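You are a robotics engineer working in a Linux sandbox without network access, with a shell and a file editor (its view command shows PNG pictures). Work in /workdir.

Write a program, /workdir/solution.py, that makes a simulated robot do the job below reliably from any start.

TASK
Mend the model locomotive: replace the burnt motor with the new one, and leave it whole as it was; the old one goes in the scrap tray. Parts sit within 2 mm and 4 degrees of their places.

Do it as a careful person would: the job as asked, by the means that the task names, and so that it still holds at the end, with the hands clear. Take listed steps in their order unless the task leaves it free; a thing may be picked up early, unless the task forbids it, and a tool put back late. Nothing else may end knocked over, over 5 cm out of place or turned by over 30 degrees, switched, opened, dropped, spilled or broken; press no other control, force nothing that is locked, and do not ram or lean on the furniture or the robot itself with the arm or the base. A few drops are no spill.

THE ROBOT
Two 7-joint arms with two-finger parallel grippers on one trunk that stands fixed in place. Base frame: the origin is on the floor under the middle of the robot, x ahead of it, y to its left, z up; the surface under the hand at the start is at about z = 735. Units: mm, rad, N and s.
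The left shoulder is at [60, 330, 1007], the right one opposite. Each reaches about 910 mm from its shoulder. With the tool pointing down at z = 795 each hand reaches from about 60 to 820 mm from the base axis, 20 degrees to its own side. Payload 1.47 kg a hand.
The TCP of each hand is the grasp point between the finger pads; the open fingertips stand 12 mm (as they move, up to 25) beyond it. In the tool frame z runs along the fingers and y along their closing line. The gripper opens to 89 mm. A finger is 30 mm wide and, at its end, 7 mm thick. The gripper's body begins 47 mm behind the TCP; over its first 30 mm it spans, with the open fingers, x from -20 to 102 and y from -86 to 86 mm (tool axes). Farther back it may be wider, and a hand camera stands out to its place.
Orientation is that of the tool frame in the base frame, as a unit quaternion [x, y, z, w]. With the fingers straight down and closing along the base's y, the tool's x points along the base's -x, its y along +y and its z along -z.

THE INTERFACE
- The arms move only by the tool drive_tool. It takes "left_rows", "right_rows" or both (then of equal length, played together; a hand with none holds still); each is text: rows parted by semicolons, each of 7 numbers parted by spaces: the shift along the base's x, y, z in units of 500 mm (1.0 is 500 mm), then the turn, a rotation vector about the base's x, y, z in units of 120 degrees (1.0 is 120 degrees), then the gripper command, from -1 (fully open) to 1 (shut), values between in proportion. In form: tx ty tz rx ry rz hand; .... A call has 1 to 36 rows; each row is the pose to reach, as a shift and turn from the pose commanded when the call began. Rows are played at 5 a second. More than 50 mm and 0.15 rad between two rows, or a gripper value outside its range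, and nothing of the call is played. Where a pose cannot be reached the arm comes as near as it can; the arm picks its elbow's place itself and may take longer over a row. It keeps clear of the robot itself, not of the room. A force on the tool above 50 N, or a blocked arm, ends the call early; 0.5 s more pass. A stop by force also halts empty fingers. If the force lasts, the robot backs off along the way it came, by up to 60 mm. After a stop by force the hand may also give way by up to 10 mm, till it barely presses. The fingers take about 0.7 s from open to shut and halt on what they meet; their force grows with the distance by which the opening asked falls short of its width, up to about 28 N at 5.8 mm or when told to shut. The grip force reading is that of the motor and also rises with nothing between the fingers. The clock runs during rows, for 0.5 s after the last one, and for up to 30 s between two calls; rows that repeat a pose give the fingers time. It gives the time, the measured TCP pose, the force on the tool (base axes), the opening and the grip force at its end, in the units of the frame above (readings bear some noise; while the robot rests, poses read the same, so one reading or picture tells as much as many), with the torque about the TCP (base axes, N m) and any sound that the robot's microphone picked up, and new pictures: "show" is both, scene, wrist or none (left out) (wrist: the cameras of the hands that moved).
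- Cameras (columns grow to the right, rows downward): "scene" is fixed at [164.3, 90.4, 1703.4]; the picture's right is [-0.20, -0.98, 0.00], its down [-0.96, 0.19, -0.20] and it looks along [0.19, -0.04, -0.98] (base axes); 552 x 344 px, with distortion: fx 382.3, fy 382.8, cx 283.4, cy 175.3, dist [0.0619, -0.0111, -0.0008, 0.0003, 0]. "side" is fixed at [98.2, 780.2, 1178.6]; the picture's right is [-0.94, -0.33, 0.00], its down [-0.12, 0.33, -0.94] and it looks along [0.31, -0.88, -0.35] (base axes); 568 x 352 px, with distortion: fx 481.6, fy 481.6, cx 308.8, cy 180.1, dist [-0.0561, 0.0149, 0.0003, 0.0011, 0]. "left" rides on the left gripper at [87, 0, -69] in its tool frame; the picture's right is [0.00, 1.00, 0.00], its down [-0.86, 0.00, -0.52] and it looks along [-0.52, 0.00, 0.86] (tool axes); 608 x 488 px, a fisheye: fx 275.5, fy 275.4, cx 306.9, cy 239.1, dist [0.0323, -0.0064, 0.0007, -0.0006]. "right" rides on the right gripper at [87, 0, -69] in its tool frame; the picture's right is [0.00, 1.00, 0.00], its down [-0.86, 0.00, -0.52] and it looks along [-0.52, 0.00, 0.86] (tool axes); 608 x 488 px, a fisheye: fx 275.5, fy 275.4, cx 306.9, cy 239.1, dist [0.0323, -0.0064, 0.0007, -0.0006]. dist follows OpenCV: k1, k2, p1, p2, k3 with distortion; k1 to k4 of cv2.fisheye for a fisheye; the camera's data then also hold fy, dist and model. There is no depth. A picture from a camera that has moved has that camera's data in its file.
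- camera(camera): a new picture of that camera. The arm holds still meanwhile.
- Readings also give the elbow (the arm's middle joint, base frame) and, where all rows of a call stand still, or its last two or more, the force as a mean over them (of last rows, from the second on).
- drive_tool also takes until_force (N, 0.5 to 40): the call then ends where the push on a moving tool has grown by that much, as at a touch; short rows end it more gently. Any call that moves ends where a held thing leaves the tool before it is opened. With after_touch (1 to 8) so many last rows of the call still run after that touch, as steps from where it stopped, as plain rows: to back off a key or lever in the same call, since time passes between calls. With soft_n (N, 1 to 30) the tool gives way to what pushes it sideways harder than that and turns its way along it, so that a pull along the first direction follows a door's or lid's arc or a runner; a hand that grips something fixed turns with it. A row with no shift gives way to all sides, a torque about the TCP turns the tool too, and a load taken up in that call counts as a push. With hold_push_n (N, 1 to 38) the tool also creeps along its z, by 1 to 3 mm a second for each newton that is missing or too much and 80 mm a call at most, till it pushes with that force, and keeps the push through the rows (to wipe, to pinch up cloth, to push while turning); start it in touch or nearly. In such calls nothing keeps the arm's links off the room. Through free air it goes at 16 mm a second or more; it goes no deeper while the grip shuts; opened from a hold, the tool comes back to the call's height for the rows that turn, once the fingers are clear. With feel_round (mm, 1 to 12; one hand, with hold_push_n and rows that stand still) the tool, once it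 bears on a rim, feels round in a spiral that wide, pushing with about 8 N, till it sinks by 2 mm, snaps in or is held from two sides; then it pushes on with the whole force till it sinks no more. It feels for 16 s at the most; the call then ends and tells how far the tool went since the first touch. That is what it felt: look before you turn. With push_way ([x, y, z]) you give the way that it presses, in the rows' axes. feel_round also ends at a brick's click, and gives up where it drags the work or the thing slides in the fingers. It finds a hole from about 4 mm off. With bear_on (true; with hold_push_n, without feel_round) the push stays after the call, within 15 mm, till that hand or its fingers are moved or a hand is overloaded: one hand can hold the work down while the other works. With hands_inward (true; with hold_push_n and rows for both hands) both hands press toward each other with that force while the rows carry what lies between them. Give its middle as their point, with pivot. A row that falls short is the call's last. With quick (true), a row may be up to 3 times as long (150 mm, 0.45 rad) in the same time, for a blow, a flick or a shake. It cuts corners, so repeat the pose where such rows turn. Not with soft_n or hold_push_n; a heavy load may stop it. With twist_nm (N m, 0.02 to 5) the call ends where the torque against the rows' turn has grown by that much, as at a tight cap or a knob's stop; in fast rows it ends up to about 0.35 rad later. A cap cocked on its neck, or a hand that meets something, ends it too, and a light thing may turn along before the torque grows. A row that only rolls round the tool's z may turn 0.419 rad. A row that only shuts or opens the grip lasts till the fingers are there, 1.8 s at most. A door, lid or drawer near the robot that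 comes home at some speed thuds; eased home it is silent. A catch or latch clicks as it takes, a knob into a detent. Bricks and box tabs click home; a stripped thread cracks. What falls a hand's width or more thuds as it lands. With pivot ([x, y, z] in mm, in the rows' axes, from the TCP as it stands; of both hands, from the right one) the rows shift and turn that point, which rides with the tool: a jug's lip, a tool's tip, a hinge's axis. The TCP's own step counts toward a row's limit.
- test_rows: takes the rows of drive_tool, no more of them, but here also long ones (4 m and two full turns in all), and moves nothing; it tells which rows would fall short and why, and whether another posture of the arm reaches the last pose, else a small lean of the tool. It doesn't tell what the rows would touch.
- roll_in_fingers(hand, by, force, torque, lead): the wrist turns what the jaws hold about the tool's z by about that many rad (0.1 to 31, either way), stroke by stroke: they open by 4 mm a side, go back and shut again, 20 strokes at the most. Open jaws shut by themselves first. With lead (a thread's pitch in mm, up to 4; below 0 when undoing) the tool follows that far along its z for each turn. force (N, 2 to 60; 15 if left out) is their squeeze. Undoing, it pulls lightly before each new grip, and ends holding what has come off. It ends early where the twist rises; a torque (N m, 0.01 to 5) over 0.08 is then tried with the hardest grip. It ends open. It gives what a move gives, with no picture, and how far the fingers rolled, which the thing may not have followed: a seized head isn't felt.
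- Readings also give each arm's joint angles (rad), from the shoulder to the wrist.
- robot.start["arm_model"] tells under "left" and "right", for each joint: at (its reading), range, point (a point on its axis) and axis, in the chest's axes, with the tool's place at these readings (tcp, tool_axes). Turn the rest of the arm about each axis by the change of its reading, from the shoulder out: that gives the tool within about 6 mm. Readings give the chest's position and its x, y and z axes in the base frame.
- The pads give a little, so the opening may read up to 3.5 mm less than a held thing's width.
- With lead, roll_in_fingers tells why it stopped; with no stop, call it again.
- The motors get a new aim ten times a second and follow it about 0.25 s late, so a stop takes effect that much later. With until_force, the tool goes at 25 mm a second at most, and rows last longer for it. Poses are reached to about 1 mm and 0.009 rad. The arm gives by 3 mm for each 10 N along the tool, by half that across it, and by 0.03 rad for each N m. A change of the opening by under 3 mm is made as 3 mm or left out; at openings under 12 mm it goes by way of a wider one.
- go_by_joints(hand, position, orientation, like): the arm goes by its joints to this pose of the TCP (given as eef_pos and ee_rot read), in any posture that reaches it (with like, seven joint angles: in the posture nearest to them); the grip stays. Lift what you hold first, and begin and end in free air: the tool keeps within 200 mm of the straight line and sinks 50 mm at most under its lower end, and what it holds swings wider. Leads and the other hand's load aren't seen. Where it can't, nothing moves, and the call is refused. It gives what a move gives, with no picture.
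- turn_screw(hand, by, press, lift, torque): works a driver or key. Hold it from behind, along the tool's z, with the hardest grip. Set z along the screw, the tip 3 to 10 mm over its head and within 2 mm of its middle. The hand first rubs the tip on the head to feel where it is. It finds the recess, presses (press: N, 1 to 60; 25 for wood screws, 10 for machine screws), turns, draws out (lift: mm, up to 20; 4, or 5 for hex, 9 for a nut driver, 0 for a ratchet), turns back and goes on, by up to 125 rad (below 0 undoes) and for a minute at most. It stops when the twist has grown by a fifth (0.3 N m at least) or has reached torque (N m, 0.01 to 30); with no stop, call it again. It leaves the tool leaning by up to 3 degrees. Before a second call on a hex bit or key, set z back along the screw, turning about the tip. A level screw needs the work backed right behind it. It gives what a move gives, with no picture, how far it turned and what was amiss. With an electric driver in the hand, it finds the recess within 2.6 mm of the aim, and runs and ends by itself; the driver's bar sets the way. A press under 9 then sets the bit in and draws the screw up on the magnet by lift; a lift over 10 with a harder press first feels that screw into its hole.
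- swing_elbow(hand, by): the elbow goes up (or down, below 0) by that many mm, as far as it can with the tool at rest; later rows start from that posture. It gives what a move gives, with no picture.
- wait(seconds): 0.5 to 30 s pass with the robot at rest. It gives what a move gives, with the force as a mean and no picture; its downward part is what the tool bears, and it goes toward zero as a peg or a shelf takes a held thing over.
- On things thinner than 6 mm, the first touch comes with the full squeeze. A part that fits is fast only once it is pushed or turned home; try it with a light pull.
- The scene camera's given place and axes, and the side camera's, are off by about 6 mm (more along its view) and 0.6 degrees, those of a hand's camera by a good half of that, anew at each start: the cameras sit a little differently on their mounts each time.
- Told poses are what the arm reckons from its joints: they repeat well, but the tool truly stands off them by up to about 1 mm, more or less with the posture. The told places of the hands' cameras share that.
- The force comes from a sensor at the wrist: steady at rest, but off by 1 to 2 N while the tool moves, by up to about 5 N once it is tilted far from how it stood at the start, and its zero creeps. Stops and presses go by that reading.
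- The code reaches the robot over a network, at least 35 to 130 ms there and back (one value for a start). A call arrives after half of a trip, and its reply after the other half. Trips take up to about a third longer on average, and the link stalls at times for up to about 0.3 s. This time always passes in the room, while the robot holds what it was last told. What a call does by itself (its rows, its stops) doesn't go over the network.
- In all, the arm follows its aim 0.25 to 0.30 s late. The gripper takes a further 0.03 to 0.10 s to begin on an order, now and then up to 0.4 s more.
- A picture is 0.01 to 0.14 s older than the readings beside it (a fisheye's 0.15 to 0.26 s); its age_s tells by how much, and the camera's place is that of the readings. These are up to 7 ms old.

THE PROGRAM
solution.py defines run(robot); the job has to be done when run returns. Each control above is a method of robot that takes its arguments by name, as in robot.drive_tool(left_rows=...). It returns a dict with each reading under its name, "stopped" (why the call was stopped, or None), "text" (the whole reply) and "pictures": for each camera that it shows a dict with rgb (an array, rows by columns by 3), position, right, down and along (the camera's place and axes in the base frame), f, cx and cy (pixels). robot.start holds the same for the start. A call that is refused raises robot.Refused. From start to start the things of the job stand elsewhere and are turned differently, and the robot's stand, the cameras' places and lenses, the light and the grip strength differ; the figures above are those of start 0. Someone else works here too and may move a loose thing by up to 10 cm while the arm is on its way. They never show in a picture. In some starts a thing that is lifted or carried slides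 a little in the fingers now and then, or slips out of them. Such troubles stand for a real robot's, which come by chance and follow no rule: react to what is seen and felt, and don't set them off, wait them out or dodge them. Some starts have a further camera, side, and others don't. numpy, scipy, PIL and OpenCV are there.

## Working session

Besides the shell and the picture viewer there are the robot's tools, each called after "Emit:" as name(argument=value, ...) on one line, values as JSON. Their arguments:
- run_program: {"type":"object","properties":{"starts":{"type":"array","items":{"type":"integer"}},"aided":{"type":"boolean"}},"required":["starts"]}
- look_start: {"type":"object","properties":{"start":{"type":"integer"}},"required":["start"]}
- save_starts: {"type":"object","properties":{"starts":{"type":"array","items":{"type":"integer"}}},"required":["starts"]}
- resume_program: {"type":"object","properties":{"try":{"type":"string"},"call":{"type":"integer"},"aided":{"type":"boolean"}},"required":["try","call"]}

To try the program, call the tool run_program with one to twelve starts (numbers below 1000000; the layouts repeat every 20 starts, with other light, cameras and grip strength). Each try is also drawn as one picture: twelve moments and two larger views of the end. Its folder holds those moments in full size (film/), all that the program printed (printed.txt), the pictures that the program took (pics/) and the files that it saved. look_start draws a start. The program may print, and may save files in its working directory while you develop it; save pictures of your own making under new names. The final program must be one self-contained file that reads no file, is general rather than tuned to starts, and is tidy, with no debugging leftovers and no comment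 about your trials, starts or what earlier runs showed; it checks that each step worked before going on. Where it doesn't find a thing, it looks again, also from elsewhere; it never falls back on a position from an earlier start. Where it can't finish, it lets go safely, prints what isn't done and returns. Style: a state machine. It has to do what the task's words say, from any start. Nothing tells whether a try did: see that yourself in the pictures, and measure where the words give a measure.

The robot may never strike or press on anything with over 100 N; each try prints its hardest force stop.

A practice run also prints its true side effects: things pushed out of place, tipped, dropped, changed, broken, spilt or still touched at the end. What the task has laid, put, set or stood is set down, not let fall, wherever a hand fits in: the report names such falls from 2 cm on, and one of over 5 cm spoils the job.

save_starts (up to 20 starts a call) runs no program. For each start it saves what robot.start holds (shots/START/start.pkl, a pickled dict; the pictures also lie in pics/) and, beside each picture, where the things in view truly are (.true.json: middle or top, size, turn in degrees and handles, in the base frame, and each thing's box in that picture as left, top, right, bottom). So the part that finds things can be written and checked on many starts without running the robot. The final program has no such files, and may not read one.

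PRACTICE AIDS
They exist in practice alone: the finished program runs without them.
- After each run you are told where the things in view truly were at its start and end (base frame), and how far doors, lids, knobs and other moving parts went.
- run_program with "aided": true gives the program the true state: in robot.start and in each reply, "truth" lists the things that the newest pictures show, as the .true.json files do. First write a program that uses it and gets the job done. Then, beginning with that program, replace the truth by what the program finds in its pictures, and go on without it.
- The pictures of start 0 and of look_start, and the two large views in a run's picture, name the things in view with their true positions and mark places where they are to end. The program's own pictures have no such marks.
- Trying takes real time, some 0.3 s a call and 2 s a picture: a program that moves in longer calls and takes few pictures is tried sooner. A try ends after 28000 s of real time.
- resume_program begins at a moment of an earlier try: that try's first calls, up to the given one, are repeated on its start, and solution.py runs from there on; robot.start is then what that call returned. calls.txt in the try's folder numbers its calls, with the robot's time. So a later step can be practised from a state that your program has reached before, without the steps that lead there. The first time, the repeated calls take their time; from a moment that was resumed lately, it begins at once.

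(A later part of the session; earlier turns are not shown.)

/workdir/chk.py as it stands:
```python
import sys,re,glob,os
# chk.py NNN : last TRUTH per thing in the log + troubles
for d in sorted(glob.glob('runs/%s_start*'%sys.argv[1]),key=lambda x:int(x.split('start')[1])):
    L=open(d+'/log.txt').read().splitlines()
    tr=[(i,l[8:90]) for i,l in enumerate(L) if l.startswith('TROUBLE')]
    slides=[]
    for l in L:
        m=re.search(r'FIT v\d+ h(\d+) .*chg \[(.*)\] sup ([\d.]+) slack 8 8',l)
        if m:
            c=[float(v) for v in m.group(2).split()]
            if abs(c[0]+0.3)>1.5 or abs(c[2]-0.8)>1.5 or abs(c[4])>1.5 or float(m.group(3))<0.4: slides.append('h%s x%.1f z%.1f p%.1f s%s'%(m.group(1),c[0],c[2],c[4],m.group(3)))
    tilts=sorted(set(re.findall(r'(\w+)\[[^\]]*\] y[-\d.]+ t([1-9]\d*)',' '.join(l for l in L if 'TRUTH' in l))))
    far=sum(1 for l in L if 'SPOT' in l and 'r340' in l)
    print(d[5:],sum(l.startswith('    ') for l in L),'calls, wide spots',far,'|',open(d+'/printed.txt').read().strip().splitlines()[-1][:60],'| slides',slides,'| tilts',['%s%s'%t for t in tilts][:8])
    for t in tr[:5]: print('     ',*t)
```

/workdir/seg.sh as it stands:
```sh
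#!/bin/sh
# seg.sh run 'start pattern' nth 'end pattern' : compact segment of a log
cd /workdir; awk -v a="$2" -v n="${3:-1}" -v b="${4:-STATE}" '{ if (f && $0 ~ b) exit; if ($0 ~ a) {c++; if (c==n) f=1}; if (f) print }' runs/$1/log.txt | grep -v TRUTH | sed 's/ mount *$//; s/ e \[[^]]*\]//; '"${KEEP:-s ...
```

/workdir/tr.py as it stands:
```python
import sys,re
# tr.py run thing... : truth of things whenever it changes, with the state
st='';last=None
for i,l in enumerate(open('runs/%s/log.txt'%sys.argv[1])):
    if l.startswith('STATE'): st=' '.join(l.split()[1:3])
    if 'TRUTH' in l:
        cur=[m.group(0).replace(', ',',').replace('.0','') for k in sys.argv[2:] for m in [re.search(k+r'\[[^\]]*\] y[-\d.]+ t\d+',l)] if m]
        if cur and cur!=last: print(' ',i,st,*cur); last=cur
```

Emit:
run_program(starts=[2,6,8,10,11,12,13,16,17,18,19,1], aided=true)

```text
start 2: the program ran to its end; ended at 596 s after 387 calls; force stops 0; side effects: none; picture: runs/028_start2/film.png
truly, at the start (base frame, mm): new motor middle [469.0, -49.0, 754.0], turned 96.0 degrees; locomotive shell middle [400.0, 15.0, 790.0], turned -90.0 degrees; scrap tray top [307.0, 53.0, 748.0], turned 93.0 degrees; locomotive chassis middle [400.0, 15.0, 770.0], turned -90.0 degrees; locomotive leaflet middle [617.0, 15.0, 877.0], turned -90.0 degrees; scrap tray middle [307.0, 53.0, 756.0], turned 93.0 degrees; cream project board middle [460.0, 15.0, 749.0], turned -90.0 degrees
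truly, at the end (base frame, mm): new motor middle [399.0, 14.0, 775.0], turned 91.0 degrees; locomotive shell middle [399.0, 14.0, 790.0], turned -90.0 degrees; burnt motor middle [307.0, 53.0, 758.0], turned -87.0 degrees; scrap tray top [307.0, 53.0, 748.0], turned 93.0 degrees; scrap tray middle [307.0, 53.0, 756.0], turned 93.0 degrees; locomotive chassis middle [399.0, 14.0, 770.0], turned -90.0 degrees; blue lead middle [490.0, 421.0, 737.0]; cream project board middle [460.0, 15.0, 749.0], turned -90.0 degrees; yellow lead middle [575.0, 421.0, 737.0]; blue plug middle [470.0, 575.0, 741.0], turned -180.0 degrees; locomotive leaflet middle [617.0, 15.0, 877.0], turned -90.0 degrees; blue plug middle [510.0, 575.0, 741.0], turned -180.0 degrees; yellow plug middle [555.0, 575.0, 741.0], turned -180.0 degrees; yellow plug middle [595.0, 575.0, 741.0], turned -180.0 degrees
carry: the right hand was stopped: stopped in row 4 (right hand): the held thing left the tool; the commanded pose is now the measured one
The locomotive is mended.

start 6: the program ran to its end; ended at 534 s after 364 calls; force stops 0; side effects: none; picture: runs/028_start6/film.png
truly, at the start (base frame, mm): new motor middle [437.0, -114.0, 754.0], turned 135.0 degrees; locomotive shell middle [450.0, 65.0, 790.0], turned -90.0 degrees; scrap tray top [358.0, 101.0, 748.0], turned -94.0 degrees; locomotive chassis middle [450.0, 65.0, 770.0], turned -90.0 degrees; blue lead middle [540.0, 471.0, 737.0]; yellow lead middle [625.0, 471.0, 737.0]; locomotive leaflet middle [667.0, 65.0, 877.0], turned -90.0 degrees; cream project board middle [510.0, 65.0, 749.0], turned -90.0 degrees; scrap tray middle [358.0, 101.0, 756.0], turned -94.0 degrees; blue plug middle [520.0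, 624.0, 741.0], turned 180.0 degrees; blue plug middle [560.0, 624.0, 741.0], turned -180.0 degrees; yellow plug middle [605.0, 624.0, 741.0], turned -180.0 degrees; yellow plug middle [645.0, 624.0, 741.0], turned 180.0 degrees
truly, at the end (base frame, mm): new motor middle [449.0, 65.0, 775.0], turned 90.0 degrees; locomotive shell middle [449.0, 65.0, 790.0], turned -90.0 degrees; burnt motor middle [359.0, 101.0, 758.0], turned -94.0 degrees; scrap tray top [358.0, 101.0, 748.0], turned -94.0 degrees; scrap tray middle [358.0, 101.0, 756.0], turned -94.0 degrees; locomotive chassis middle [449.0, 65.0, 770.0], turned -90.0 degrees; cream project board middle [510.0, 65.0, 749.0], turned -90.0 degrees; blue lead middle [540.0, 471.0, 737.0]; yellow lead middle [625.0, 471.0, 737.0]; blue plug middle [520.0, 624.0, 741.0], turned 180.0 degrees; locomotive leaflet middle [667.0, 65.0, 877.0], turned -90.0 degrees; blue plug middle [560.0, 624.0, 741.0], turned -180.0 degrees; yellow plug middle [605.0, 624.0, 741.0], turned -180.0 degrees; yellow plug middle [645.0, 624.0, 741.0], turned 180.0 degrees
The locomotive is mended.

start 8: the program ran to its end; ended at 343 s after 219 calls; force stops 0; side effects: none; picture: runs/028_start8/film.png
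truly, at the start (base frame, mm): new motor middle [475.0, -118.0, 754.0], turned -59.0 degrees; locomotive shell middle [400.0, -85.0, 790.0], turned -90.0 degrees; scrap tray top [285.0, 80.0, 748.0], turned -90.0 degrees; scrap tray middle [285.0, 80.0, 756.0], turned -90.0 degrees; locomotive chassis middle [400.0, -85.0, 770.0], turned -90.0 degrees; blue lead middle [490.0, 321.0, 737.0]; locomotive leaflet middle [617.0, -85.0, 877.0], turned -90.0 degrees; cream project board middle [460.0, -85.0, 749.0], turned -90.0 degrees; yellow lead middle [575.0, 321.0, 737.0]
truly, at the end (base frame, mm): new motor middle [475.0, -118.0, 754.0], turned -59.0 degrees; bridge weight middle [463.0, -214.0, 755.0], turned -91.0 degrees; decoder board middle [240.0, -81.0, 753.0], turned -91.0 degrees; locomotive shell middle [312.0, -98.0, 765.0], turned -90.0 degrees; burnt motor middle [285.0, 77.0, 756.0], turned 0.0 degrees; scrap tray top [285.0, 82.0, 748.0], turned -90.0 degrees; scrap tray middle [285.0, 82.0, 756.0], turned -90.0 degrees; blue lead middle [490.0, 321.0, 737.0]; locomotive chassis middle [399.0, -85.0, 770.0], turned -90.0 degrees; yellow lead middle [575.0, 321.0, 737.0]; cream project board middle [460.0, -85.0, 749.0], turned -90.0 degrees; blue plug middle [470.0, 475.0, 741.0], turned -180.0 degrees; blue plug middle [510.0, 475.0, 741.0], turned -180.0 degrees; yellow plug middle [555.0, 475.0, 741.0], turned -180.0 degrees; yellow plug middle [595.0, 475.0, 741.0], turned -180.0 degrees; locomotive leaflet middle [617.0, -85.0, 877.0], turned -90.0 degrees
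carry: the right hand was stopped: stopped in row 10 (right hand): the held thing left the tool; the commanded pose is now the measured one
grip: the fingers did not close on the burnt motor
grip: the fingers did not close on the burnt motor
grip: the fingers did not close on the burnt motor
grip: the fingers did not close on the burnt motor
Not done: the new motor is not in place; the weight is not in place; the decoder is not in place; the shell is not in place

start 10: the program ran to its end; ended at 532 s after 361 calls; force stops 0; side effects: none; picture: runs/028_start10/film.png
truly, at the start (base frame, mm): new motor middle [418.0, -178.0, 754.0], turned -132.0 degrees; locomotive shell middle [500.0, 15.0, 790.0], turned -90.0 degrees; scrap tray top [385.0, 180.0, 748.0], turned -90.0 degrees; scrap tray middle [385.0, 180.0, 756.0], turned -90.0 degrees; locomotive chassis middle [500.0, 15.0, 770.0], turned -90.0 degrees; cream project board middle [560.0, 15.0, 749.0], turned -90.0 degrees; locomotive leaflet middle [717.0, 15.0, 877.0], turned -90.0 degrees; blue lead middle [590.0, 421.0, 737.0]
truly, at the end (base frame, mm): new motor middle [500.0, 15.0, 775.0], turned -91.0 degrees; locomotive shell middle [500.0, 15.0, 790.0], turned -90.0 degrees; burnt motor middle [384.0, 181.0, 758.0], turned -90.0 degrees; scrap tray top [385.0, 180.0, 748.0], turned -90.0 degrees; scrap tray middle [385.0, 180.0, 756.0], turned -90.0 degrees; blue lead middle [590.0, 421.0, 737.0]; locomotive chassis middle [500.0, 15.0, 770.0], turned -90.0 degrees; yellow lead middle [675.0, 421.0, 737.0]; cream project board middle [560.0, 15.0, 749.0], turned -90.0 degrees; blue plug middle [570.0, 575.0, 741.0], turned -180.0 degrees; blue plug middle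 [610.0, 575.0, 741.0], turned -180.0 degrees; yellow plug middle [655.0, 575.0, 741.0], turned -180.0 degrees; yellow plug middle [695.0, 575.0, 741.0], turned -180.0 degrees; locomotive leaflet middle [717.0, 15.0, 877.0], turned -90.0 degrees
The locomotive is mended.

start 11: the program ran to its end; ended at 560 s after 362 calls; force stops 0; side effects: none; picture: runs/028_start11/film.png
truly, at the start (base frame, mm): new motor middle [274.0, -115.0, 754.0], turned -126.0 degrees; locomotive shell middle [400.0, -35.0, 790.0], turned -90.0 degrees; scrap tray top [285.0, 130.0, 748.0], turned -90.0 degrees; locomotive leaflet middle [617.0, -35.0, 877.0], turned -90.0 degrees; locomotive chassis middle [400.0, -35.0, 770.0], turned -90.0 degrees; cream project board middle [460.0, -35.0, 749.0], turned -90.0 degrees; scrap tray middle [285.0, 130.0, 756.0], turned -90.0 degrees; blue lead middle [490.0, 371.0, 737.0]; yellow lead middle [575.0, 371.0, 737.0]
truly, at the end (base frame, mm): new motor middle [400.0, -35.0, 775.0], turned 89.0 degrees; locomotive shell middle [399.0, -35.0, 790.0], turned -90.0 degrees; burnt motor middle [285.0, 130.0, 758.0], turned -90.0 degrees; scrap tray top [285.0, 130.0, 748.0], turned -90.0 degrees; scrap tray middle [285.0, 130.0, 756.0], turned -90.0 degrees; blue lead middle [490.0, 371.0, 737.0]; locomotive chassis middle [399.0, -35.0, 770.0], turned -90.0 degrees; yellow lead middle [575.0, 371.0, 737.0]; cream project board middle [460.0, -35.0, 749.0], turned -90.0 degrees; blue plug middle [470.0, 525.0, 741.0], turned -180.0 degrees; blue plug middle [510.0, 525.0, 741.0], turned -180.0 degrees; yellow plug middle [555.0, 525.0, 741.0], turned -180.0 degrees; yellow plug middle [595.0, 525.0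, 741.0], turned -180.0 degrees; locomotive leaflet middle [617.0, -35.0, 877.0], turned -90.0 degrees
The locomotive is mended.

start 12: the program ran to its end; ended at 527 s after 370 calls; force stops 0; side effects: none; picture: runs/028_start12/film.png
truly, at the start (base frame, mm): new motor middle [490.0, -204.0, 754.0], turned 179.0 degrees; locomotive shell middle [500.0, -35.0, 790.0], turned -90.0 degrees; scrap tray top [385.0, 130.0, 748.0], turned -90.0 degrees; locomotive chassis middle [500.0, -35.0, 770.0], turned -90.0 degrees; scrap tray middle [385.0, 130.0, 756.0], turned -90.0 degrees; cream project board middle [560.0, -35.0, 749.0], turned -90.0 degrees; locomotive leaflet middle [717.0, -35.0, 877.0], turned -90.0 degrees
truly, at the end (base frame, mm): new motor middle [501.0, -34.0, 775.0], turned 89.0 degrees; locomotive shell middle [501.0, -34.0, 790.0], turned -91.0 degrees; burnt motor middle [385.0, 129.0, 758.0], turned -90.0 degrees; scrap tray top [385.0, 130.0, 748.0], turned -90.0 degrees; scrap tray middle [385.0, 130.0, 756.0], turned -90.0 degrees; blue lead middle [590.0, 371.0, 737.0]; locomotive chassis middle [501.0, -34.0, 770.0], turned -90.0 degrees; yellow lead middle [675.0, 371.0, 737.0]; cream project board middle [560.0, -35.0, 749.0], turned -90.0 degrees; blue plug middle [570.0, 525.0, 741.0], turned -180.0 degrees; blue plug middle [610.0, 525.0, 741.0], turned -180.0 degrees; yellow plug middle [655.0, 525.0, 741.0], turned -180.0 degrees; yellow plug middle [695.0, 525.0, 741.0], turned -180.0 degrees; locomotive leaflet middle [717.0, -35.0, 877.0], turned -90.0 degrees
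The locomotive is mended.

start 13: the program ran to its end; ended at 640 s after 434 calls; force stops 0; side effects: none; picture: runs/028_start13/film.png
truly, at the start (base frame, mm): new motor middle [297.0, -74.0, 754.0], turned -34.0 degrees; locomotive shell middle [450.0, 65.0, 790.0], turned -90.0 degrees; scrap tray top [335.0, 230.0, 748.0], turned -90.0 degrees; blue lead middle [540.0, 471.0, 737.0]; scrap tray middle [335.0, 230.0, 756.0], turned -90.0 degrees; yellow lead middle [625.0, 471.0, 737.0]; locomotive chassis middle [450.0, 65.0, 770.0], turned -90.0 degrees; cream project board middle [510.0, 65.0, 749.0], turned -90.0 degrees; locomotive leaflet middle [667.0, 65.0, 877.0], turned -90.0 degrees; blue plug middle [520.0, 625.0, 741.0], turned -180.0 degrees; blue plug middle [560.0, 625.0, 741.0], turned -180.0 degrees; yellow plug middle [605.0, 625.0, 741.0], turned -180.0 degrees; yellow plug middle [645.0, 625.0, 741.0], turned -180.0 degrees
truly, at the end (base frame, mm): new motor middle [449.0, 65.0, 775.0], turned -90.0 degrees; locomotive shell middle [449.0, 65.0, 790.0], turned -90.0 degrees; burnt motor middle [335.0, 230.0, 758.0], turned -90.0 degrees; scrap tray top [335.0, 230.0, 748.0], turned -90.0 degrees; scrap tray middle [335.0, 230.0, 756.0], turned -90.0 degrees; blue lead middle [540.0, 471.0, 737.0]; locomotive chassis middle [449.0, 65.0, 770.0], turned -90.0 degrees; yellow lead middle [625.0, 471.0, 737.0]; cream project board middle [510.0, 65.0, 749.0], turned -90.0 degrees; blue plug middle [520.0, 625.0, 741.0], turned -180.0 degrees; blue plug middle [560.0, 625.0, 741.0], turned -180.0 degrees; yellow plug middle [605.0, 625.0, 741.0], turned -180.0 degrees; yellow plug middle [645.0, 625.0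, 741.0], turned -180.0 degrees; locomotive leaflet middle [667.0, 65.0, 877.0], turned -90.0 degrees
press: the new motor is not in its socket
The locomotive is mended.

start 16: the program ran to its end; ended at 526 s after 354 calls; force stops 0; side effects: none; picture: runs/028_start16/film.png
truly, at the start (base frame, mm): new motor middle [504.0, -108.0, 754.0], turned -121.0 degrees; locomotive shell middle [450.0, -85.0, 790.0], turned -90.0 degrees; scrap tray top [349.0, -54.0, 748.0], turned 79.0 degrees; locomotive chassis middle [450.0, -85.0, 770.0], turned -90.0 degrees; scrap tray middle [349.0, -54.0, 756.0], turned 79.0 degrees; locomotive leaflet middle [667.0, -85.0, 877.0], turned -90.0 degrees; cream project board middle [510.0, -85.0, 749.0], turned -90.0 degrees; blue lead middle [540.0, 321.0, 737.0]; yellow lead middle [625.0, 321.0, 737.0]
truly, at the end (base frame, mm): new motor middle [450.0, -85.0, 775.0], turned -89.0 degrees; locomotive shell middle [450.0, -85.0, 790.0], turned -89.0 degrees; burnt motor middle [350.0, -54.0, 758.0], turned -101.0 degrees; scrap tray top [349.0, -54.0, 748.0], turned 79.0 degrees; scrap tray middle [349.0, -54.0, 756.0], turned 79.0 degrees; locomotive chassis middle [450.0, -85.0, 770.0], turned -89.0 degrees; blue lead middle [540.0, 321.0, 737.0]; cream project board middle [510.0, -85.0, 749.0], turned -90.0 degrees; yellow lead middle [625.0, 321.0, 737.0]; blue plug middle [520.0, 475.0, 741.0], turned -180.0 degrees; locomotive leaflet middle [667.0, -85.0, 877.0], turned -90.0 degrees; blue plug middle [560.0, 475.0, 741.0], turned -180.0 degrees; yellow plug middle [605.0, 475.0, 741.0], turned -180.0 degrees; yellow plug middle [645.0, 475.0, 741.0], turned -180.0 degrees
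The locomotive is mended.

start 17: the program ran to its end; ended at 530 s after 365 calls; force stops 0; side effects: none; picture: runs/028_start17/film.png
truly, at the start (base frame, mm): new motor middle [292.0, -89.0, 754.0], turned -145.0 degrees; locomotive shell middle [450.0, -35.0, 790.0], turned -90.0 degrees; scrap tray top [335.0, 130.0, 748.0], turned -90.0 degrees; scrap tray middle [335.0, 130.0, 756.0], turned -90.0 degrees; locomotive chassis middle [450.0, -35.0, 770.0], turned -90.0 degrees; cream project board middle [510.0, -35.0, 749.0], turned -90.0 degrees; locomotive leaflet middle [667.0, -35.0, 877.0], turned -90.0 degrees
truly, at the end (base frame, mm): new motor middle [450.0, -36.0, 775.0], turned 91.0 degrees; locomotive shell middle [450.0, -35.0, 792.0], turned -89.0 degrees; burnt motor middle [334.0, 130.0, 758.0], turned -90.0 degrees; scrap tray top [335.0, 130.0, 748.0], turned -90.0 degrees; blue lead middle [540.0, 371.0, 737.0]; locomotive chassis middle [450.0, -36.0, 770.0], turned -89.0 degrees; scrap tray middle [335.0, 130.0, 756.0], turned -90.0 degrees; yellow lead middle [625.0, 371.0, 737.0]; locomotive leaflet middle [667.0, -35.0, 877.0], turned -90.0 degrees; cream project board middle [510.0, -35.0, 749.0], turned -90.0 degrees; blue plug middle [520.0, 525.0, 741.0], turned -180.0 degrees; blue plug middle [560.0, 525.0, 741.0], turned -180.0 degrees; yellow plug middle [605.0, 525.0, 741.0], turned -180.0 degrees; yellow plug middle [645.0, 525.0, 741.0], turned -180.0 degrees
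press: the shell is not in its socket
locate: the shell is not in its seat
locate: the shell is not in its seat
locate: the shell is not in its seat
locate: the shell is not in its seat
Not done: the shell is not in place

start 18: the program ran to its end; ended at 599 s after 398 calls; force stops 0; side effects: none; picture: runs/028_start18/film.png
truly, at the start (base frame, mm): new motor middle [294.0, -11.0, 754.0], turned 124.0 degrees; locomotive shell middle [400.0, 65.0, 790.0], turned -90.0 degrees; scrap tray top [285.0, 230.0, 748.0], turned -90.0 degrees; locomotive leaflet middle [617.0, 65.0, 877.0], turned -90.0 degrees; locomotive chassis middle [400.0, 65.0, 770.0], turned -90.0 degrees; cream project board middle [460.0, 65.0, 749.0], turned -90.0 degrees; scrap tray middle [285.0, 230.0, 756.0], turned -90.0 degrees; blue lead middle [490.0, 471.0, 737.0]; yellow lead middle [575.0, 471.0, 737.0]
truly, at the end (base frame, mm): new motor middle [400.0, 64.0, 775.0], turned 90.0 degrees; locomotive shell middle [400.0, 64.0, 790.0], turned -90.0 degrees; burnt motor middle [285.0, 230.0, 758.0], turned -90.0 degrees; scrap tray top [285.0, 230.0, 748.0], turned -90.0 degrees; scrap tray middle [285.0, 230.0, 756.0], turned -90.0 degrees; blue lead middle [490.0, 471.0, 737.0]; locomotive chassis middle [400.0, 64.0, 770.0], turned -90.0 degrees; yellow lead middle [575.0, 471.0, 737.0]; cream project board middle [460.0, 65.0, 749.0], turned -90.0 degrees; blue plug middle [470.0, 625.0, 741.0], turned -180.0 degrees; blue plug middle [510.0, 625.0, 741.0], turned -180.0 degrees; yellow plug middle [555.0, 625.0, 741.0], turned -180.0 degrees; yellow plug middle [595.0, 625.0, 741.0], turned -180.0 degrees; locomotive leaflet middle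 [617.0, 65.0, 877.0], turned -90.0 degrees
The locomotive is mended.

start 19: the program ran to its end; ended at 546 s after 377 calls; force stops 0; side effects: none; picture: runs/028_start19/film.png
truly, at the start (base frame, mm): new motor middle [287.0, -44.0, 754.0], turned 38.0 degrees; locomotive shell middle [450.0, 65.0, 790.0], turned -90.0 degrees; scrap tray top [334.0, 66.0, 748.0], turned 78.0 degrees; locomotive chassis middle [450.0, 65.0, 770.0], turned -90.0 degrees; blue lead middle [540.0, 471.0, 737.0]; locomotive leaflet middle [667.0, 65.0, 877.0], turned -90.0 degrees; yellow lead middle [625.0, 471.0, 737.0]; cream project board middle [510.0, 65.0, 749.0], turned -90.0 degrees; scrap tray middle [334.0, 66.0, 756.0], turned 78.0 degrees; blue plug middle [520.0, 624.0, 741.0], turned 180.0 degrees; blue plug middle [560.0, 624.0, 741.0], turned -180.0 degrees; yellow plug middle [605.0, 624.0, 741.0], turned -180.0 degrees; yellow plug middle [645.0, 624.0, 741.0], turned 180.0 degrees
truly, at the end (base frame, mm): new motor middle [450.0, 65.0, 775.0], turned -92.0 degrees; locomotive shell middle [450.0, 65.0, 790.0], turned -91.0 degrees; burnt motor middle [335.0, 66.0, 758.0], turned -102.0 degrees; scrap tray top [334.0, 66.0, 748.0], turned 78.0 degrees; scrap tray middle [334.0, 66.0, 756.0], turned 78.0 degrees; locomotive chassis middle [450.0, 65.0, 770.0], turned -91.0 degrees; blue lead middle [540.0, 471.0, 737.0]; cream project board middle [510.0, 65.0, 749.0], turned -90.0 degrees; yellow lead middle [625.0, 471.0, 737.0]; blue plug middle [520.0, 624.0, 741.0], turned 180.0 degrees; blue plug middle [560.0, 624.0, 741.0], turned -180.0 degrees; locomotive leaflet middle [667.0, 65.0, 877.0], turned -90.0 degrees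; yellow plug middle [605.0, 624.0, 741.0], turned -180.0 degrees; yellow plug middle [645.0, 624.0, 741.0], turned 180.0 degrees
The locomotive is mended.

start 1: the program ran to its end; ended at 550 s after 372 calls; force stops 0; side effects: none; picture: runs/028_start1/film.png
truly, at the start (base frame, mm): new motor middle [343.0, -204.0, 754.0], turned -172.0 degrees; locomotive shell middle [400.0, -35.0, 790.0], turned -90.0 degrees; scrap tray top [295.0, -42.0, 748.0], turned 119.0 degrees; locomotive leaflet middle [617.0, -35.0, 877.0], turned -90.0 degrees; locomotive chassis middle [400.0, -35.0, 770.0], turned -90.0 degrees; cream project board middle [460.0, -35.0, 749.0], turned -90.0 degrees; scrap tray middle [295.0, -42.0, 756.0], turned 119.0 degrees; blue lead middle [490.0, 371.0, 737.0]; yellow lead middle [575.0, 371.0, 737.0]
truly, at the end (base frame, mm): new motor middle [401.0, -35.0, 775.0], turned 90.0 degrees; locomotive shell middle [401.0, -35.0, 790.0], turned -90.0 degrees; burnt motor middle [295.0, -42.0, 758.0], turned -61.0 degrees; scrap tray top [295.0, -42.0, 748.0], turned 119.0 degrees; scrap tray middle [295.0, -42.0, 756.0], turned 119.0 degrees; locomotive chassis middle [401.0, -35.0, 770.0], turned -90.0 degrees; blue lead middle [490.0, 371.0, 737.0]; cream project board middle [460.0, -35.0, 749.0], turned -90.0 degrees; yellow lead middle [575.0, 371.0, 737.0]; blue plug middle [470.0, 525.0, 741.0], turned -180.0 degrees; blue plug middle [510.0, 525.0, 741.0], turned -180.0 degrees; locomotive leaflet middle [617.0, -35.0, 877.0], turned -90.0 degrees; yellow plug middle [555.0, 525.0, 741.0], turned -180.0 degrees; yellow plug middle [595.0, 525.0, 741.0], turned -180.0 degrees
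The locomotive is mended.
```

```bash
cd /workdir; python3 chk.py 028; ./seg.sh 028_start17 'STATE lay_in shell' 1 'STATE recover' 120 | tail -22; python3 tr.py 028_start8 burnt; ./seg.sh 028_start13 'STATE press new' 1 'STATE grip' 120
```

```text
028_start1 372 calls, wide spots 2 | The locomotive is mended. | slides ['h20 x-0.1 z0.6 p-0.1 s0.39'] | tilts ['bridge1', 'new1']
028_start2 387 calls, wide spots 4 | The locomotive is mended. | slides ['h43 x0.2 z-2.5 p0.0 s0.68', 'h20 x0.2 z0.4 p-0.3 s0.14'] | tilts ['new1']
      369 carry the right hand was stopped: stopped in row 4 (right hand): the held thing le
028_start6 364 calls, wide spots 3 | The locomotive is mended. | slides ['h20 x-0.0 z0.5 p-0.5 s0.22'] | tilts ['decoder1', 'new1']
028_start8 219 calls, wide spots 4 | Not done: the new motor is not in place; the weight is not i | slides [] | tilts ['burnt90']
      230 carry the right hand was stopped: stopped in row 10 (right hand): the held thing l
      267 grip the fingers did not close on the burnt motor
      284 grip the fingers did not close on the burnt motor
      301 grip the fingers did not close on the burnt motor
      318 grip the fingers did not close on the burnt motor
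028_start10 361 calls, wide spots 2 | The locomotive is mended. | slides ['h20 x0.3 z0.4 p-0.5 s0.14'] | tilts []
028_start11 362 calls, wide spots 2 | The locomotive is mended. | slides [] | tilts ['bridge1']
028_start12 370 calls, wide spots 3 | The locomotive is mended. | slides [] | tilts []
028_start13 434 calls, wide spots 2 | The locomotive is mended. | slides ['h43 x0.0 z-2.1 p0.2 s0.79', 'h20 x-0.0 z0.3 p-0.1 s0.22', 'h20 x0.3 z3.1 p-0.2 s0.84'] | tilts ['shell1']
      294 press the new motor is not in its socket
028_start16 354 calls, wide spots 2 | The locomotive is mended. | slides ['h20 x0.0 z0.6 p-0.0 s0.31'] | tilts ['new1', 'new2']
028_start17 365 calls, wide spots 2 | Not done: the shell is not in place | slides ['h20 x-0.1 z0.7 p-0.5 s0.25'] | tilts ['bridge1', 'decoder1', 'new1', 'new2']
      466 press the shell is not in its socket
      483 locate the shell is not in its seat
      500 locate the shell is not in its seat
      517 locate the shell is not in its seat
      534 locate the shell is not in its seat
028_start18 398 calls, wide spots 2 | The locomotive is mended. | slides ['h20 x0.2 z0.5 p-0.1 s0.19'] | tilts ['bridge1']
028_start19 377 calls, wide spots 2 | The locomotive is mended. | slides ['h20 x-0.0 z0.7 p-0.1 s0.22'] | tilts ['decoder1', 'new1']
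 312 r n3 [449.7 -35.5 814.5 -268.9 0.5 -0.3] F [-0.1 0.4 1.3] w 36.4 
 313 r n3 [449.8 -35.2 813.2 -268.9 0.7 -0.3] F [0.9 -0.8 0.1] w 36.4 
 314 r n3 [449.9 -35.5 812.2 -268.9 0.5 -0.2] F [0.1 -0.1 0.3] w 36.4 
 315 r n3 [449.9 -35.3 811. -268.8 0.5 -0.2] F [-0.1 0. 0.] w 36.4 
 316 r n3 [449.9 -35.3 811. -268.8 0.5 -0.2] F [0. 0. -0.1] w 36.4 
 317 r n3 [449.7 -35.3 809.9 -268.8 0.5 -0.2] F [-0.2 0. 0.] w 36.4 
 318 r n3 [449.4 -35.6 809.5 -268.9 0.3 -0.3] F [1.1 0.6 1.3] w 36.4 
 319 r n3 [449.9 -35.7 809.5 -268.9 0.2 -0.1] F [0. -0.4 2.9] w 36.4 
 320 r n3 [449.9 -35.7 809.5 -268.9 0.2 -0.1] F [0. -0.2 2.9] w 36.4 
 321 r n3 [449.9 -35.5 808.4 -268.9 0.2 -0.2] F [-0.5 0.1 0.] w 47.2 
 322 r n5 [450. -35.9 860.4 -268.9 0.1 -0.2] F [-0.5 0. 0.] w 47.2 
STATE press shell t=479.4 J 0.6 0.2 0.1 2.1 -0.0 0.8 2.2 | -0.2 0.1 -0.2 2.3 0.9 1.5 -2.4
 323 r n1 [449.1 -23.3 843.5 -268.9 0.1 -0.2] F [-0.5 0.1 0.1] w 88.4 
 324 r n4 [449. -23.3 843.6 -268.9 0.1 -0.2] F [-0.5 0.1 0.2] w 88.4 show
 FIT v34 h43 [449.8 -35.2 770. 91.2 -0. -0.] chg [0.5 -0.1 1.1 0.3 -0. -0.] sup 0.79 slack 5 1.5
 FIT v34 h19 [451.9 -40.8 768.9 91.2 0. -0.] chg [-5.1 -2.1 0. 0.3 0. -0.] sup 0.68 slack 5 0.4
 325 r n2 [449. -23.7 870.2 -269. 0.1 -0.2] F [-0.5 -0.1 0.1] w 88.4 
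 326 r n1 [452.3 -5.2 869.4 -269. 0.4 0.2] F [-0.5 0. 0.1] w 88.4 
 327 r n4 [451.2 -5.4 869.4 -268.9 0.3 0.3] F [-0.4 0. 0.1] w 88.4 show
 FIT v35 h43 [450. -35.3 769.7 91.2 0.2 -0.1] chg [5.4 1.8 0.8 0.1 0.2 -0.1] sup 0.83 slack 5 1.5
 FIT v35 h19 [453.5 -40.8 768.9 90.5 -0. -0.] chg [-0.1 -1.6 0. -0.7 -0. -0.] sup 0.00 slack 5 0.4
TROUBLE press the shell is not in its socket
  97 set_down shell burnt[400,-85,775] y-91 t0
  183 set_down weight burnt[400,-86,775] y-91 t0
  238 locate burnt burnt[285,73,756] y0 t90
  276 locate burnt burnt[285,72,756] y0 t90
  293 locate burnt burnt[285,74,756] y-1 t90
  310 locate burnt burnt[285,75,756] y-1 t90
STATE press new motor t=311.5 J 0.9 0.5 -0.1 1.9 0.0 0.8 2.3 | -0.4 0.2 -0.2 2.0 0.8 1.7 -2.5
 196 r n1 [448.6 77.5 826.4 -270. -0.1 -0.1] F [0. 0.6 -0.5] w 88.8 
 197 r n4 [448.6 77.5 826.4 -270. -0.1 -0.1] F [0. 0.6 -0.6] w 88.8 show
 FIT v24 h20 [449. 67.2 764.9 90.2 0. 0.] chg [1.7 -0.1 0.1 0.1 0. 0.] sup 0.46 slack 5 1.5
 FIT v24 h19 [449.1 65.3 768.9 90. -0. 0.] chg [-0.2 -0.1 0.1 -0.1 -0. 0.] sup 0.86 slack 5 0.4
 198 r n2 [448.9 77.8 851.5 -270. -0.1 -0.1] F [-0.2 0.5 -0.7] w 88.8 
 199 r n1 [448.7 100.2 851.6 -270. 0. 0.] F [-0.3 0.6 -0.4] w 88.8 
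 200 r n4 [448.9 100.1 851.8 -270. -0.1 -0.1] F [-0.4 0.6 -0.4] w 88.8 show
 FIT v25 h20 [449. 67.1 764.9 90.1 -0. 0.] chg [1.9 0.1 0.1 0. -0. 0.] sup 0.61 slack 5 1.5
 FIT v25 h19 [448.9 65. 768.8 90. 0. 0.] chg [-0.2 0.2 -0. -0.1 0. 0.] sup 0.84 slack 5 0.4
TROUBLE press the new motor is not in its socket
STATE recover new motor t=318.0 J 0.9 0.5 -0.1 1.7 0.0 0.9 2.4 | -0.4 0.2 -0.2 2.0 0.8 1.7 -2.5
 201 l n1 [449.4 400.2 944.1 90. 61.9 0.2] F [0.4 1.4 -0.9] w 45.2 
 202 l n1 [448.2 399.5 944.1 89.9 61.9 0.1] F [0.3 1.6 -0.7] w 45.2 
 203 r n3 [448.8 99.7 887.1 -270. -0.1 -0.1] F [-0.1 0.5 -0.4] w 88.8 
STATE locate new motor t=321.1 J 0.9 0.4 -0.1 1.7 0.0 1.0 2.4 | -0.4 0.2 -0.2 2.0 0.8 1.7 -2.5
 204 r n3 [449.8 77.1 827.3 -270. 0. 0.] F [-0.1 0.6 -0.2] w 88.8 
 205 r n4 [449.3 77.4 826.7 -270. 0.2 0.] F [-0.2 0.3 -0.1] w 88.8 show
 FIT v26 h20 [449.1 67. 765. 90.2 0. 0.] chg [2. -0.2 0.2 0.2 0. 0.] sup 0.43 slack 5 1.5
 FIT v26 h19 [449.1 65. 768.9 90.1 -0. 0.] chg [-0. -0.2 0.1 0.1 -0. 0.] sup 0.82 slack 5 0.4
 206 r n2 [449.2 77.1 851.3 -270. 0. 0.] F [-0.4 0.4 -0.4] w 88.8 
 207 r n1 [449.5 100.2 852.5 -270.2 0.2 -0.] F [-0.2 0.1 -0.4] w 88.8 
 208 r n4 [449. 100.3 852.4 -270. 0.2 0.] F [0. 0.4 -0.6] w 88.8 show
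 FIT v27 h20 [449.2 65.8 764.9 90.3 0. 0.] chg [0.8 -0.2 0.1 0.2 0. 0.] sup 0.48 slack 5 1.5
 FIT v27 h19 [449.3 64.8 768.8 90. -0. 0.] chg [-0.2 -0.2 0. -0. -0. 0.] sup 0.88 slack 5 0.4
```

```bash
cd /workdir && ./seg.sh 028_start8 'STATE carry burnt' 1 'STATE grip' 170; ./seg.sh 028_start2 'STATE grip weight' 2 'STATE grip' 170;  python3 tr.py 028_start2 bridge; for r in 017 018; do grep -l "right hand): the held" runs/${r}_start*/log.txt; done; grep -B3 "right hand): the held" runs/018_start*/log.txt | cut -c1-150
```

```text
STATE carry burnt motor t=255.8 J 0.4 0.1 0.2 2.4 -0.1 0.6 2.3 | -0.1 -0.1 -0.2 2.5 1.0 1.4 -2.4
 161 r n2 [399.6 -85.1 826. -270.6 0.1 -0.1] F [-0.3 -0.1 -0.8] w 16.0 
 162 r n10 [286.4 119.1 825.5 -270.6 0.2 -0.1] F [-0.6 -0.1 0.] w 0.0 stopped in row 10 (right hand): the held thing left the tool; the commanded pose is now the measured
TROUBLE carry the right hand was stopped: stopped in row 10 (right hand): the held thing left the tool; the commanded pose is now the measured one
STATE recover burnt motor t=259.2 J 0.7 0.3 0.4 2.1 -0.2 0.8 2.8 | -0.1 -0.1 -0.2 2.5 1.0 1.4 -2.4
 163 l n1 [405.4 250.8 943.6 89.3 62.1 0.4] F [0.1 -0.6 0.] w 44.9 
 164 l n1 [406.3 249.8 943.1 88.4 62.2 -0.6] F [-0.2 -0.4 -0.2] w 44.9 
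 165 r n3 [286.3 118.9 860.3 -270.7 0.1 -0.1] F [-0.6 0. -0.5] w 0.0 
STATE locate burnt motor t=262.1 J 0.7 0.3 0.4 2.1 -0.1 0.8 2.8 | -0.1 -0.1 -0.2 2.5 1.0 1.4 -2.4
 166 r n3 [287. 129.3 800.6 -270.6 0.3 -0.] F [-0.5 0. -0.3] w 88.9 
 167 r n4 [286.9 129.3 800.5 -270.6 0.3 -0.] F [-0.5 0.1 -0.3] w 88.9 show
 SPOT v19 h20 r38 [283.6 81.5 747.7 25.] 0.37
 FIT v19 h20 [283.3 80.3 747.7 24.9 -0. 0.] chg [-0.8 -0.9 -0. -0.1 -0. 0.] sup 0.02 slack 7 0.7
 168 r n14 [286.6 129.2 998.7 -270.6 0.3 -0.2] F [-0.5 0.3 -0.4] w 88.9 
 169 r n12 [379.5 -134.5 998. -271.1 -0.6 0.4] F [-0.4 0.1 -0.4] w 88.9 
 170 r n4 [379.5 -134.2 998. -271.1 -0.4 0.4] F [-0.5 0.1 -0.3] w 88.9 show
 SPOT v20 h20 r340 [284.9 77.9 743.7 0.] 0.91
 171 r n13 [274. 77.9 806.3 -179.5 0.3 -0.1] F [-0.5 0.1 -0.1] w 88.9 
 172 r n1 [275.6 78.1 798. -180.2 -0.2 -0.1] F [-0.4 0.1 0.] w 88.9 
 173 r n4 [275.3 77.8 797.9 -180.2 -0.2 -0.1] F [-0.5 0.2 -0.1] w 88.9 show
 SPOT v21 h20 r38 [282.5 72.5 747.7 0.] 0.90
 FIT v21 h20 [284.8 71.8 747.7 -0.3 0. 0.] chg [2.4 -0.7 -0. -0.3 0. 0.] sup 0.15 slack 7 0.7
 174 r n14 [275.9 77.7 998.3 -180.2 -0.2 -0.1] F [-0.5 0. -0.1] w 88.9 
 175 r n13 [331. -13.6 998.7 -270.9 0. 0.2] F [-0.4 0. -0.4] w 88.9 
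 176 r n4 [331. -13.4 998.8 -270.6 0.1 0.1] F [-0.2 0.3 -0.3] w 88.9 show
 SPOT v22 h20 r340 [284.9 73.9 743.7 0.] 0.92
 177 r n13 [274.7 74.1 796.9 -180.3 -0.2 0.] F [-0.7 0.1 -0.1] w 88.9 
 178 r n4 [275. 74. 796.8 -180.6 -0.2 0.] F [-0.5 0. -0.2] w 88.9 show
 SPOT v23 h20 r38 [282.5 73.5 747.7 0.] 0.89
 FIT v23 h20 [285.8 73.5 747.7 179.7 -0. -0.] chg [-3.3 0. -0. -0.3 -0. -0.] sup 0.22 slack 7 0.7
STATE grip weight t=367.6 J 0.4 0.2 0.0 2.3 -0.0 0.6 2.0 | -0.3 0.0 -0.3 2.3 0.8 1.6 -2.5
 226 r n1 [460.2 -142.5 796.3 -268.7 0.2 0.] F [-0.2 -0.2 -0.4] w 34.7 
 227 r n2 [460.2 -142.4 796.3 -269.2 0.2 0.] F [-0.3 -0.2 -0.5] w 34.7 
 228 r n6 [460.4 -143. 777.3 -268.7 -0.4 0.1] F [-0.5 -0.4 -0.3] w 34.7 until_force
 229 r n3 [460.5 -143. 777.4 -268.7 -0.4 0.1] F [-0.3 -0.3 0.] w 20.8 
STATE carry weight t=373.6 J 0.4 0.2 0.0 2.4 0.0 0.5 2.0 | -0.3 0.0 -0.3 2.3 0.8 1.6 -2.5
 230 r n4 [461.5 -142.9 828. -268.7 -0.4 0.1] F [-0.3 -0.6 -0.5] w 0.0 stopped in row 4 (right hand): the held thing left the tool; the commanded pose is now the measured
TROUBLE carry the right hand was stopped: stopped in row 4 (right hand): the held thing left the tool; the commanded pose is now the measured one
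STATE recover weight t=375.3 J 0.4 0.1 0.0 2.3 0.0 0.7 2.0 | -0.3 0.0 -0.3 2.3 0.8 1.6 -2.5
 231 l n1 [397.4 349.6 943.5 89.8 62.2 -0.5] F [0. -0.9 -0.4] w 45.1 
 232 l n1 [397.4 349.4 943.6 90.9 61.8 0.7] F [-0.2 -1. -0.3] w 45.1 
 233 r n3 [461.3 -143.1 863.4 -268.7 -0.4 0.1] F [-0.2 -0.3 -0.5] w 0.0 
STATE locate weight t=378.3 J 0.4 0.1 0.0 2.3 0.0 0.8 2.0 | -0.3 0.0 -0.3 2.3 0.8 1.6 -2.5
 234 r n3 [460.5 -132.5 798.3 -268.7 -0.1 0.1] F [-0.5 -0.3 -0.8] w 88.8 
 235 r n4 [460.8 -132.6 798.7 -268.7 -0.2 -0.] F [-0.1 -0.3 -0.4] w 88.8 show
 SPOT v28 h23 r38 [459.1 -135.9 743.6 85.] 0.95
 FIT v28 h23 [459.7 -142.1 743.6 85.4 -0. 0.] chg [-6.1 -1.2 -0. 0.4 -0. 0.] sup 0.82 slack 7 0.7
  139 set_down shell bridge[400,14,780] y-90 t0
  176 set_down decoder bridge[399,14,780] y-90 t0
  207 set_down weight bridge[461,-144,767] y-90 t0
  216 set_down weight bridge[460,-143,755] y-89 t0
  278 set_down burnt bridge[460,-144,755] y-89 t0
  359 locate weight bridge[460,-143,755] y-89 t0
  377 locate weight bridge[459,-143,755] y-95 t0
  390 lay_in weight bridge[399,14,805] y-90 t0
  411 press weight bridge[399,14,780] y-90 t0
runs/018_start5/log.txt
runs/018_start5/log.txt-    88 r n3 [ 398.9   13.7  801.8 -268.7   -0.4    0.2] e [0.1 0.2 0.1 0.2 0.  0. ] F [-0.4  0.1  0.1] T [0.01, -0.01, 0.01] w
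runs/018_start5/log.txt-STATE carry weight t=142.4 mount 
runs/018_start5/log.txt-    89 r n2 [ 399.8   14.   826.5 -268.7   -0.4    0.2] e [ 0.3 -0.9 -0.4 -0.   0.   0. ] F [ 0.1  0.1 -1.2] T [0.0, 0.01, 0.0
runs/018_start5/log.txt:    90 r n6 [ 466.1 -111.7  827.2 -268.7   -0.3   -0.2] e [ 0.1  0.3  0.3  0.1  0.1 -0.2] F [-0.1 -0.3  0.1] T [0.03, -0.02, 0
runs/018_start5/log.txt:TROUBLE carry the right hand was stopped: stopped in row 6 (right hand): the held thing left the tool; the commanded pose is n
```

```bash
cd /workdir && cat > mv.py <<'E'
import sys,re,glob
# mv.py NNN : things that jumped while not being handled; wide searches
for d in sorted(glob.glob('runs/%s_start*'%sys.argv[1]),key=lambda x:int(x.split('start')[1])):
    last={};st='';out=[];handled=set();n=0
    for i,l in enumerate(open(d+'/log.txt')):
        if l.startswith('STATE'):
            w=l.split(); st=w[1]+' '+w[2]
            if w[1] in('grip','carry','set_down','lay_in'): handled.add({'weight':'bridge'}.get(w[2],w[2]))
        if 'r340' in l and not st.startswith('survey'): out.append('WIDE@%d %s'%(i,st))
        if 'TRUTH' in l:
            for k,x,y,z,yaw in re.findall(r'(\w+)\[(-?\d+), (-?\d+), (-?\d+)\] y([-\d.]+)',l):
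                p=(int(x),int(y))
                if k in last and k not in handled and max(abs(p[0]-last[k][0]),abs(p[1]-last[k][1]))>4: out.append('%s %s->%s @%d %s'%(k,last[k],p,i,st))
                last[k]=p
                if st.split()[0] in('locate','press','inspect'): handled.discard(k)
    if out: print(d[5:],*out,sep=' | ')
E
python3 mv.py 028; python3 mv.py 027; python3 mv.py 024;python3 mv.py 018
```

```text
028_start2 | WIDE@223 set_down weight | decoder (245, -97)->(257, -157) @425 locate decoder | WIDE@432 locate decoder
028_start6 | shell (357, -69)->(316, -103) @243 locate new | WIDE@419 locate shell
028_start8 | WIDE@245 locate burnt | WIDE@256 locate burnt
028_start12 | shell (412, -31)->(408, -116) @193 locate burnt | WIDE@432 locate shell
027_start15 | new (440, -199)->(376, -163) @242 locate new | WIDE@249 locate new
024_start2 | bridge (458, -143)->(469, -93) @325 locate weight | WIDE@332 locate weight
024_start8 | new (475, -118)->(469, -120) @100 set_down shell | chassis (400, -85)->(393, -87) @100 set_down shell | tray (285, 80)->(277, 77) @100 set_down shell
024_start16 | bridge (320, -178)->(297, -249) @315 locate weight | WIDE@322 locate weight
018_start5 | WIDE@159 locate weight
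```

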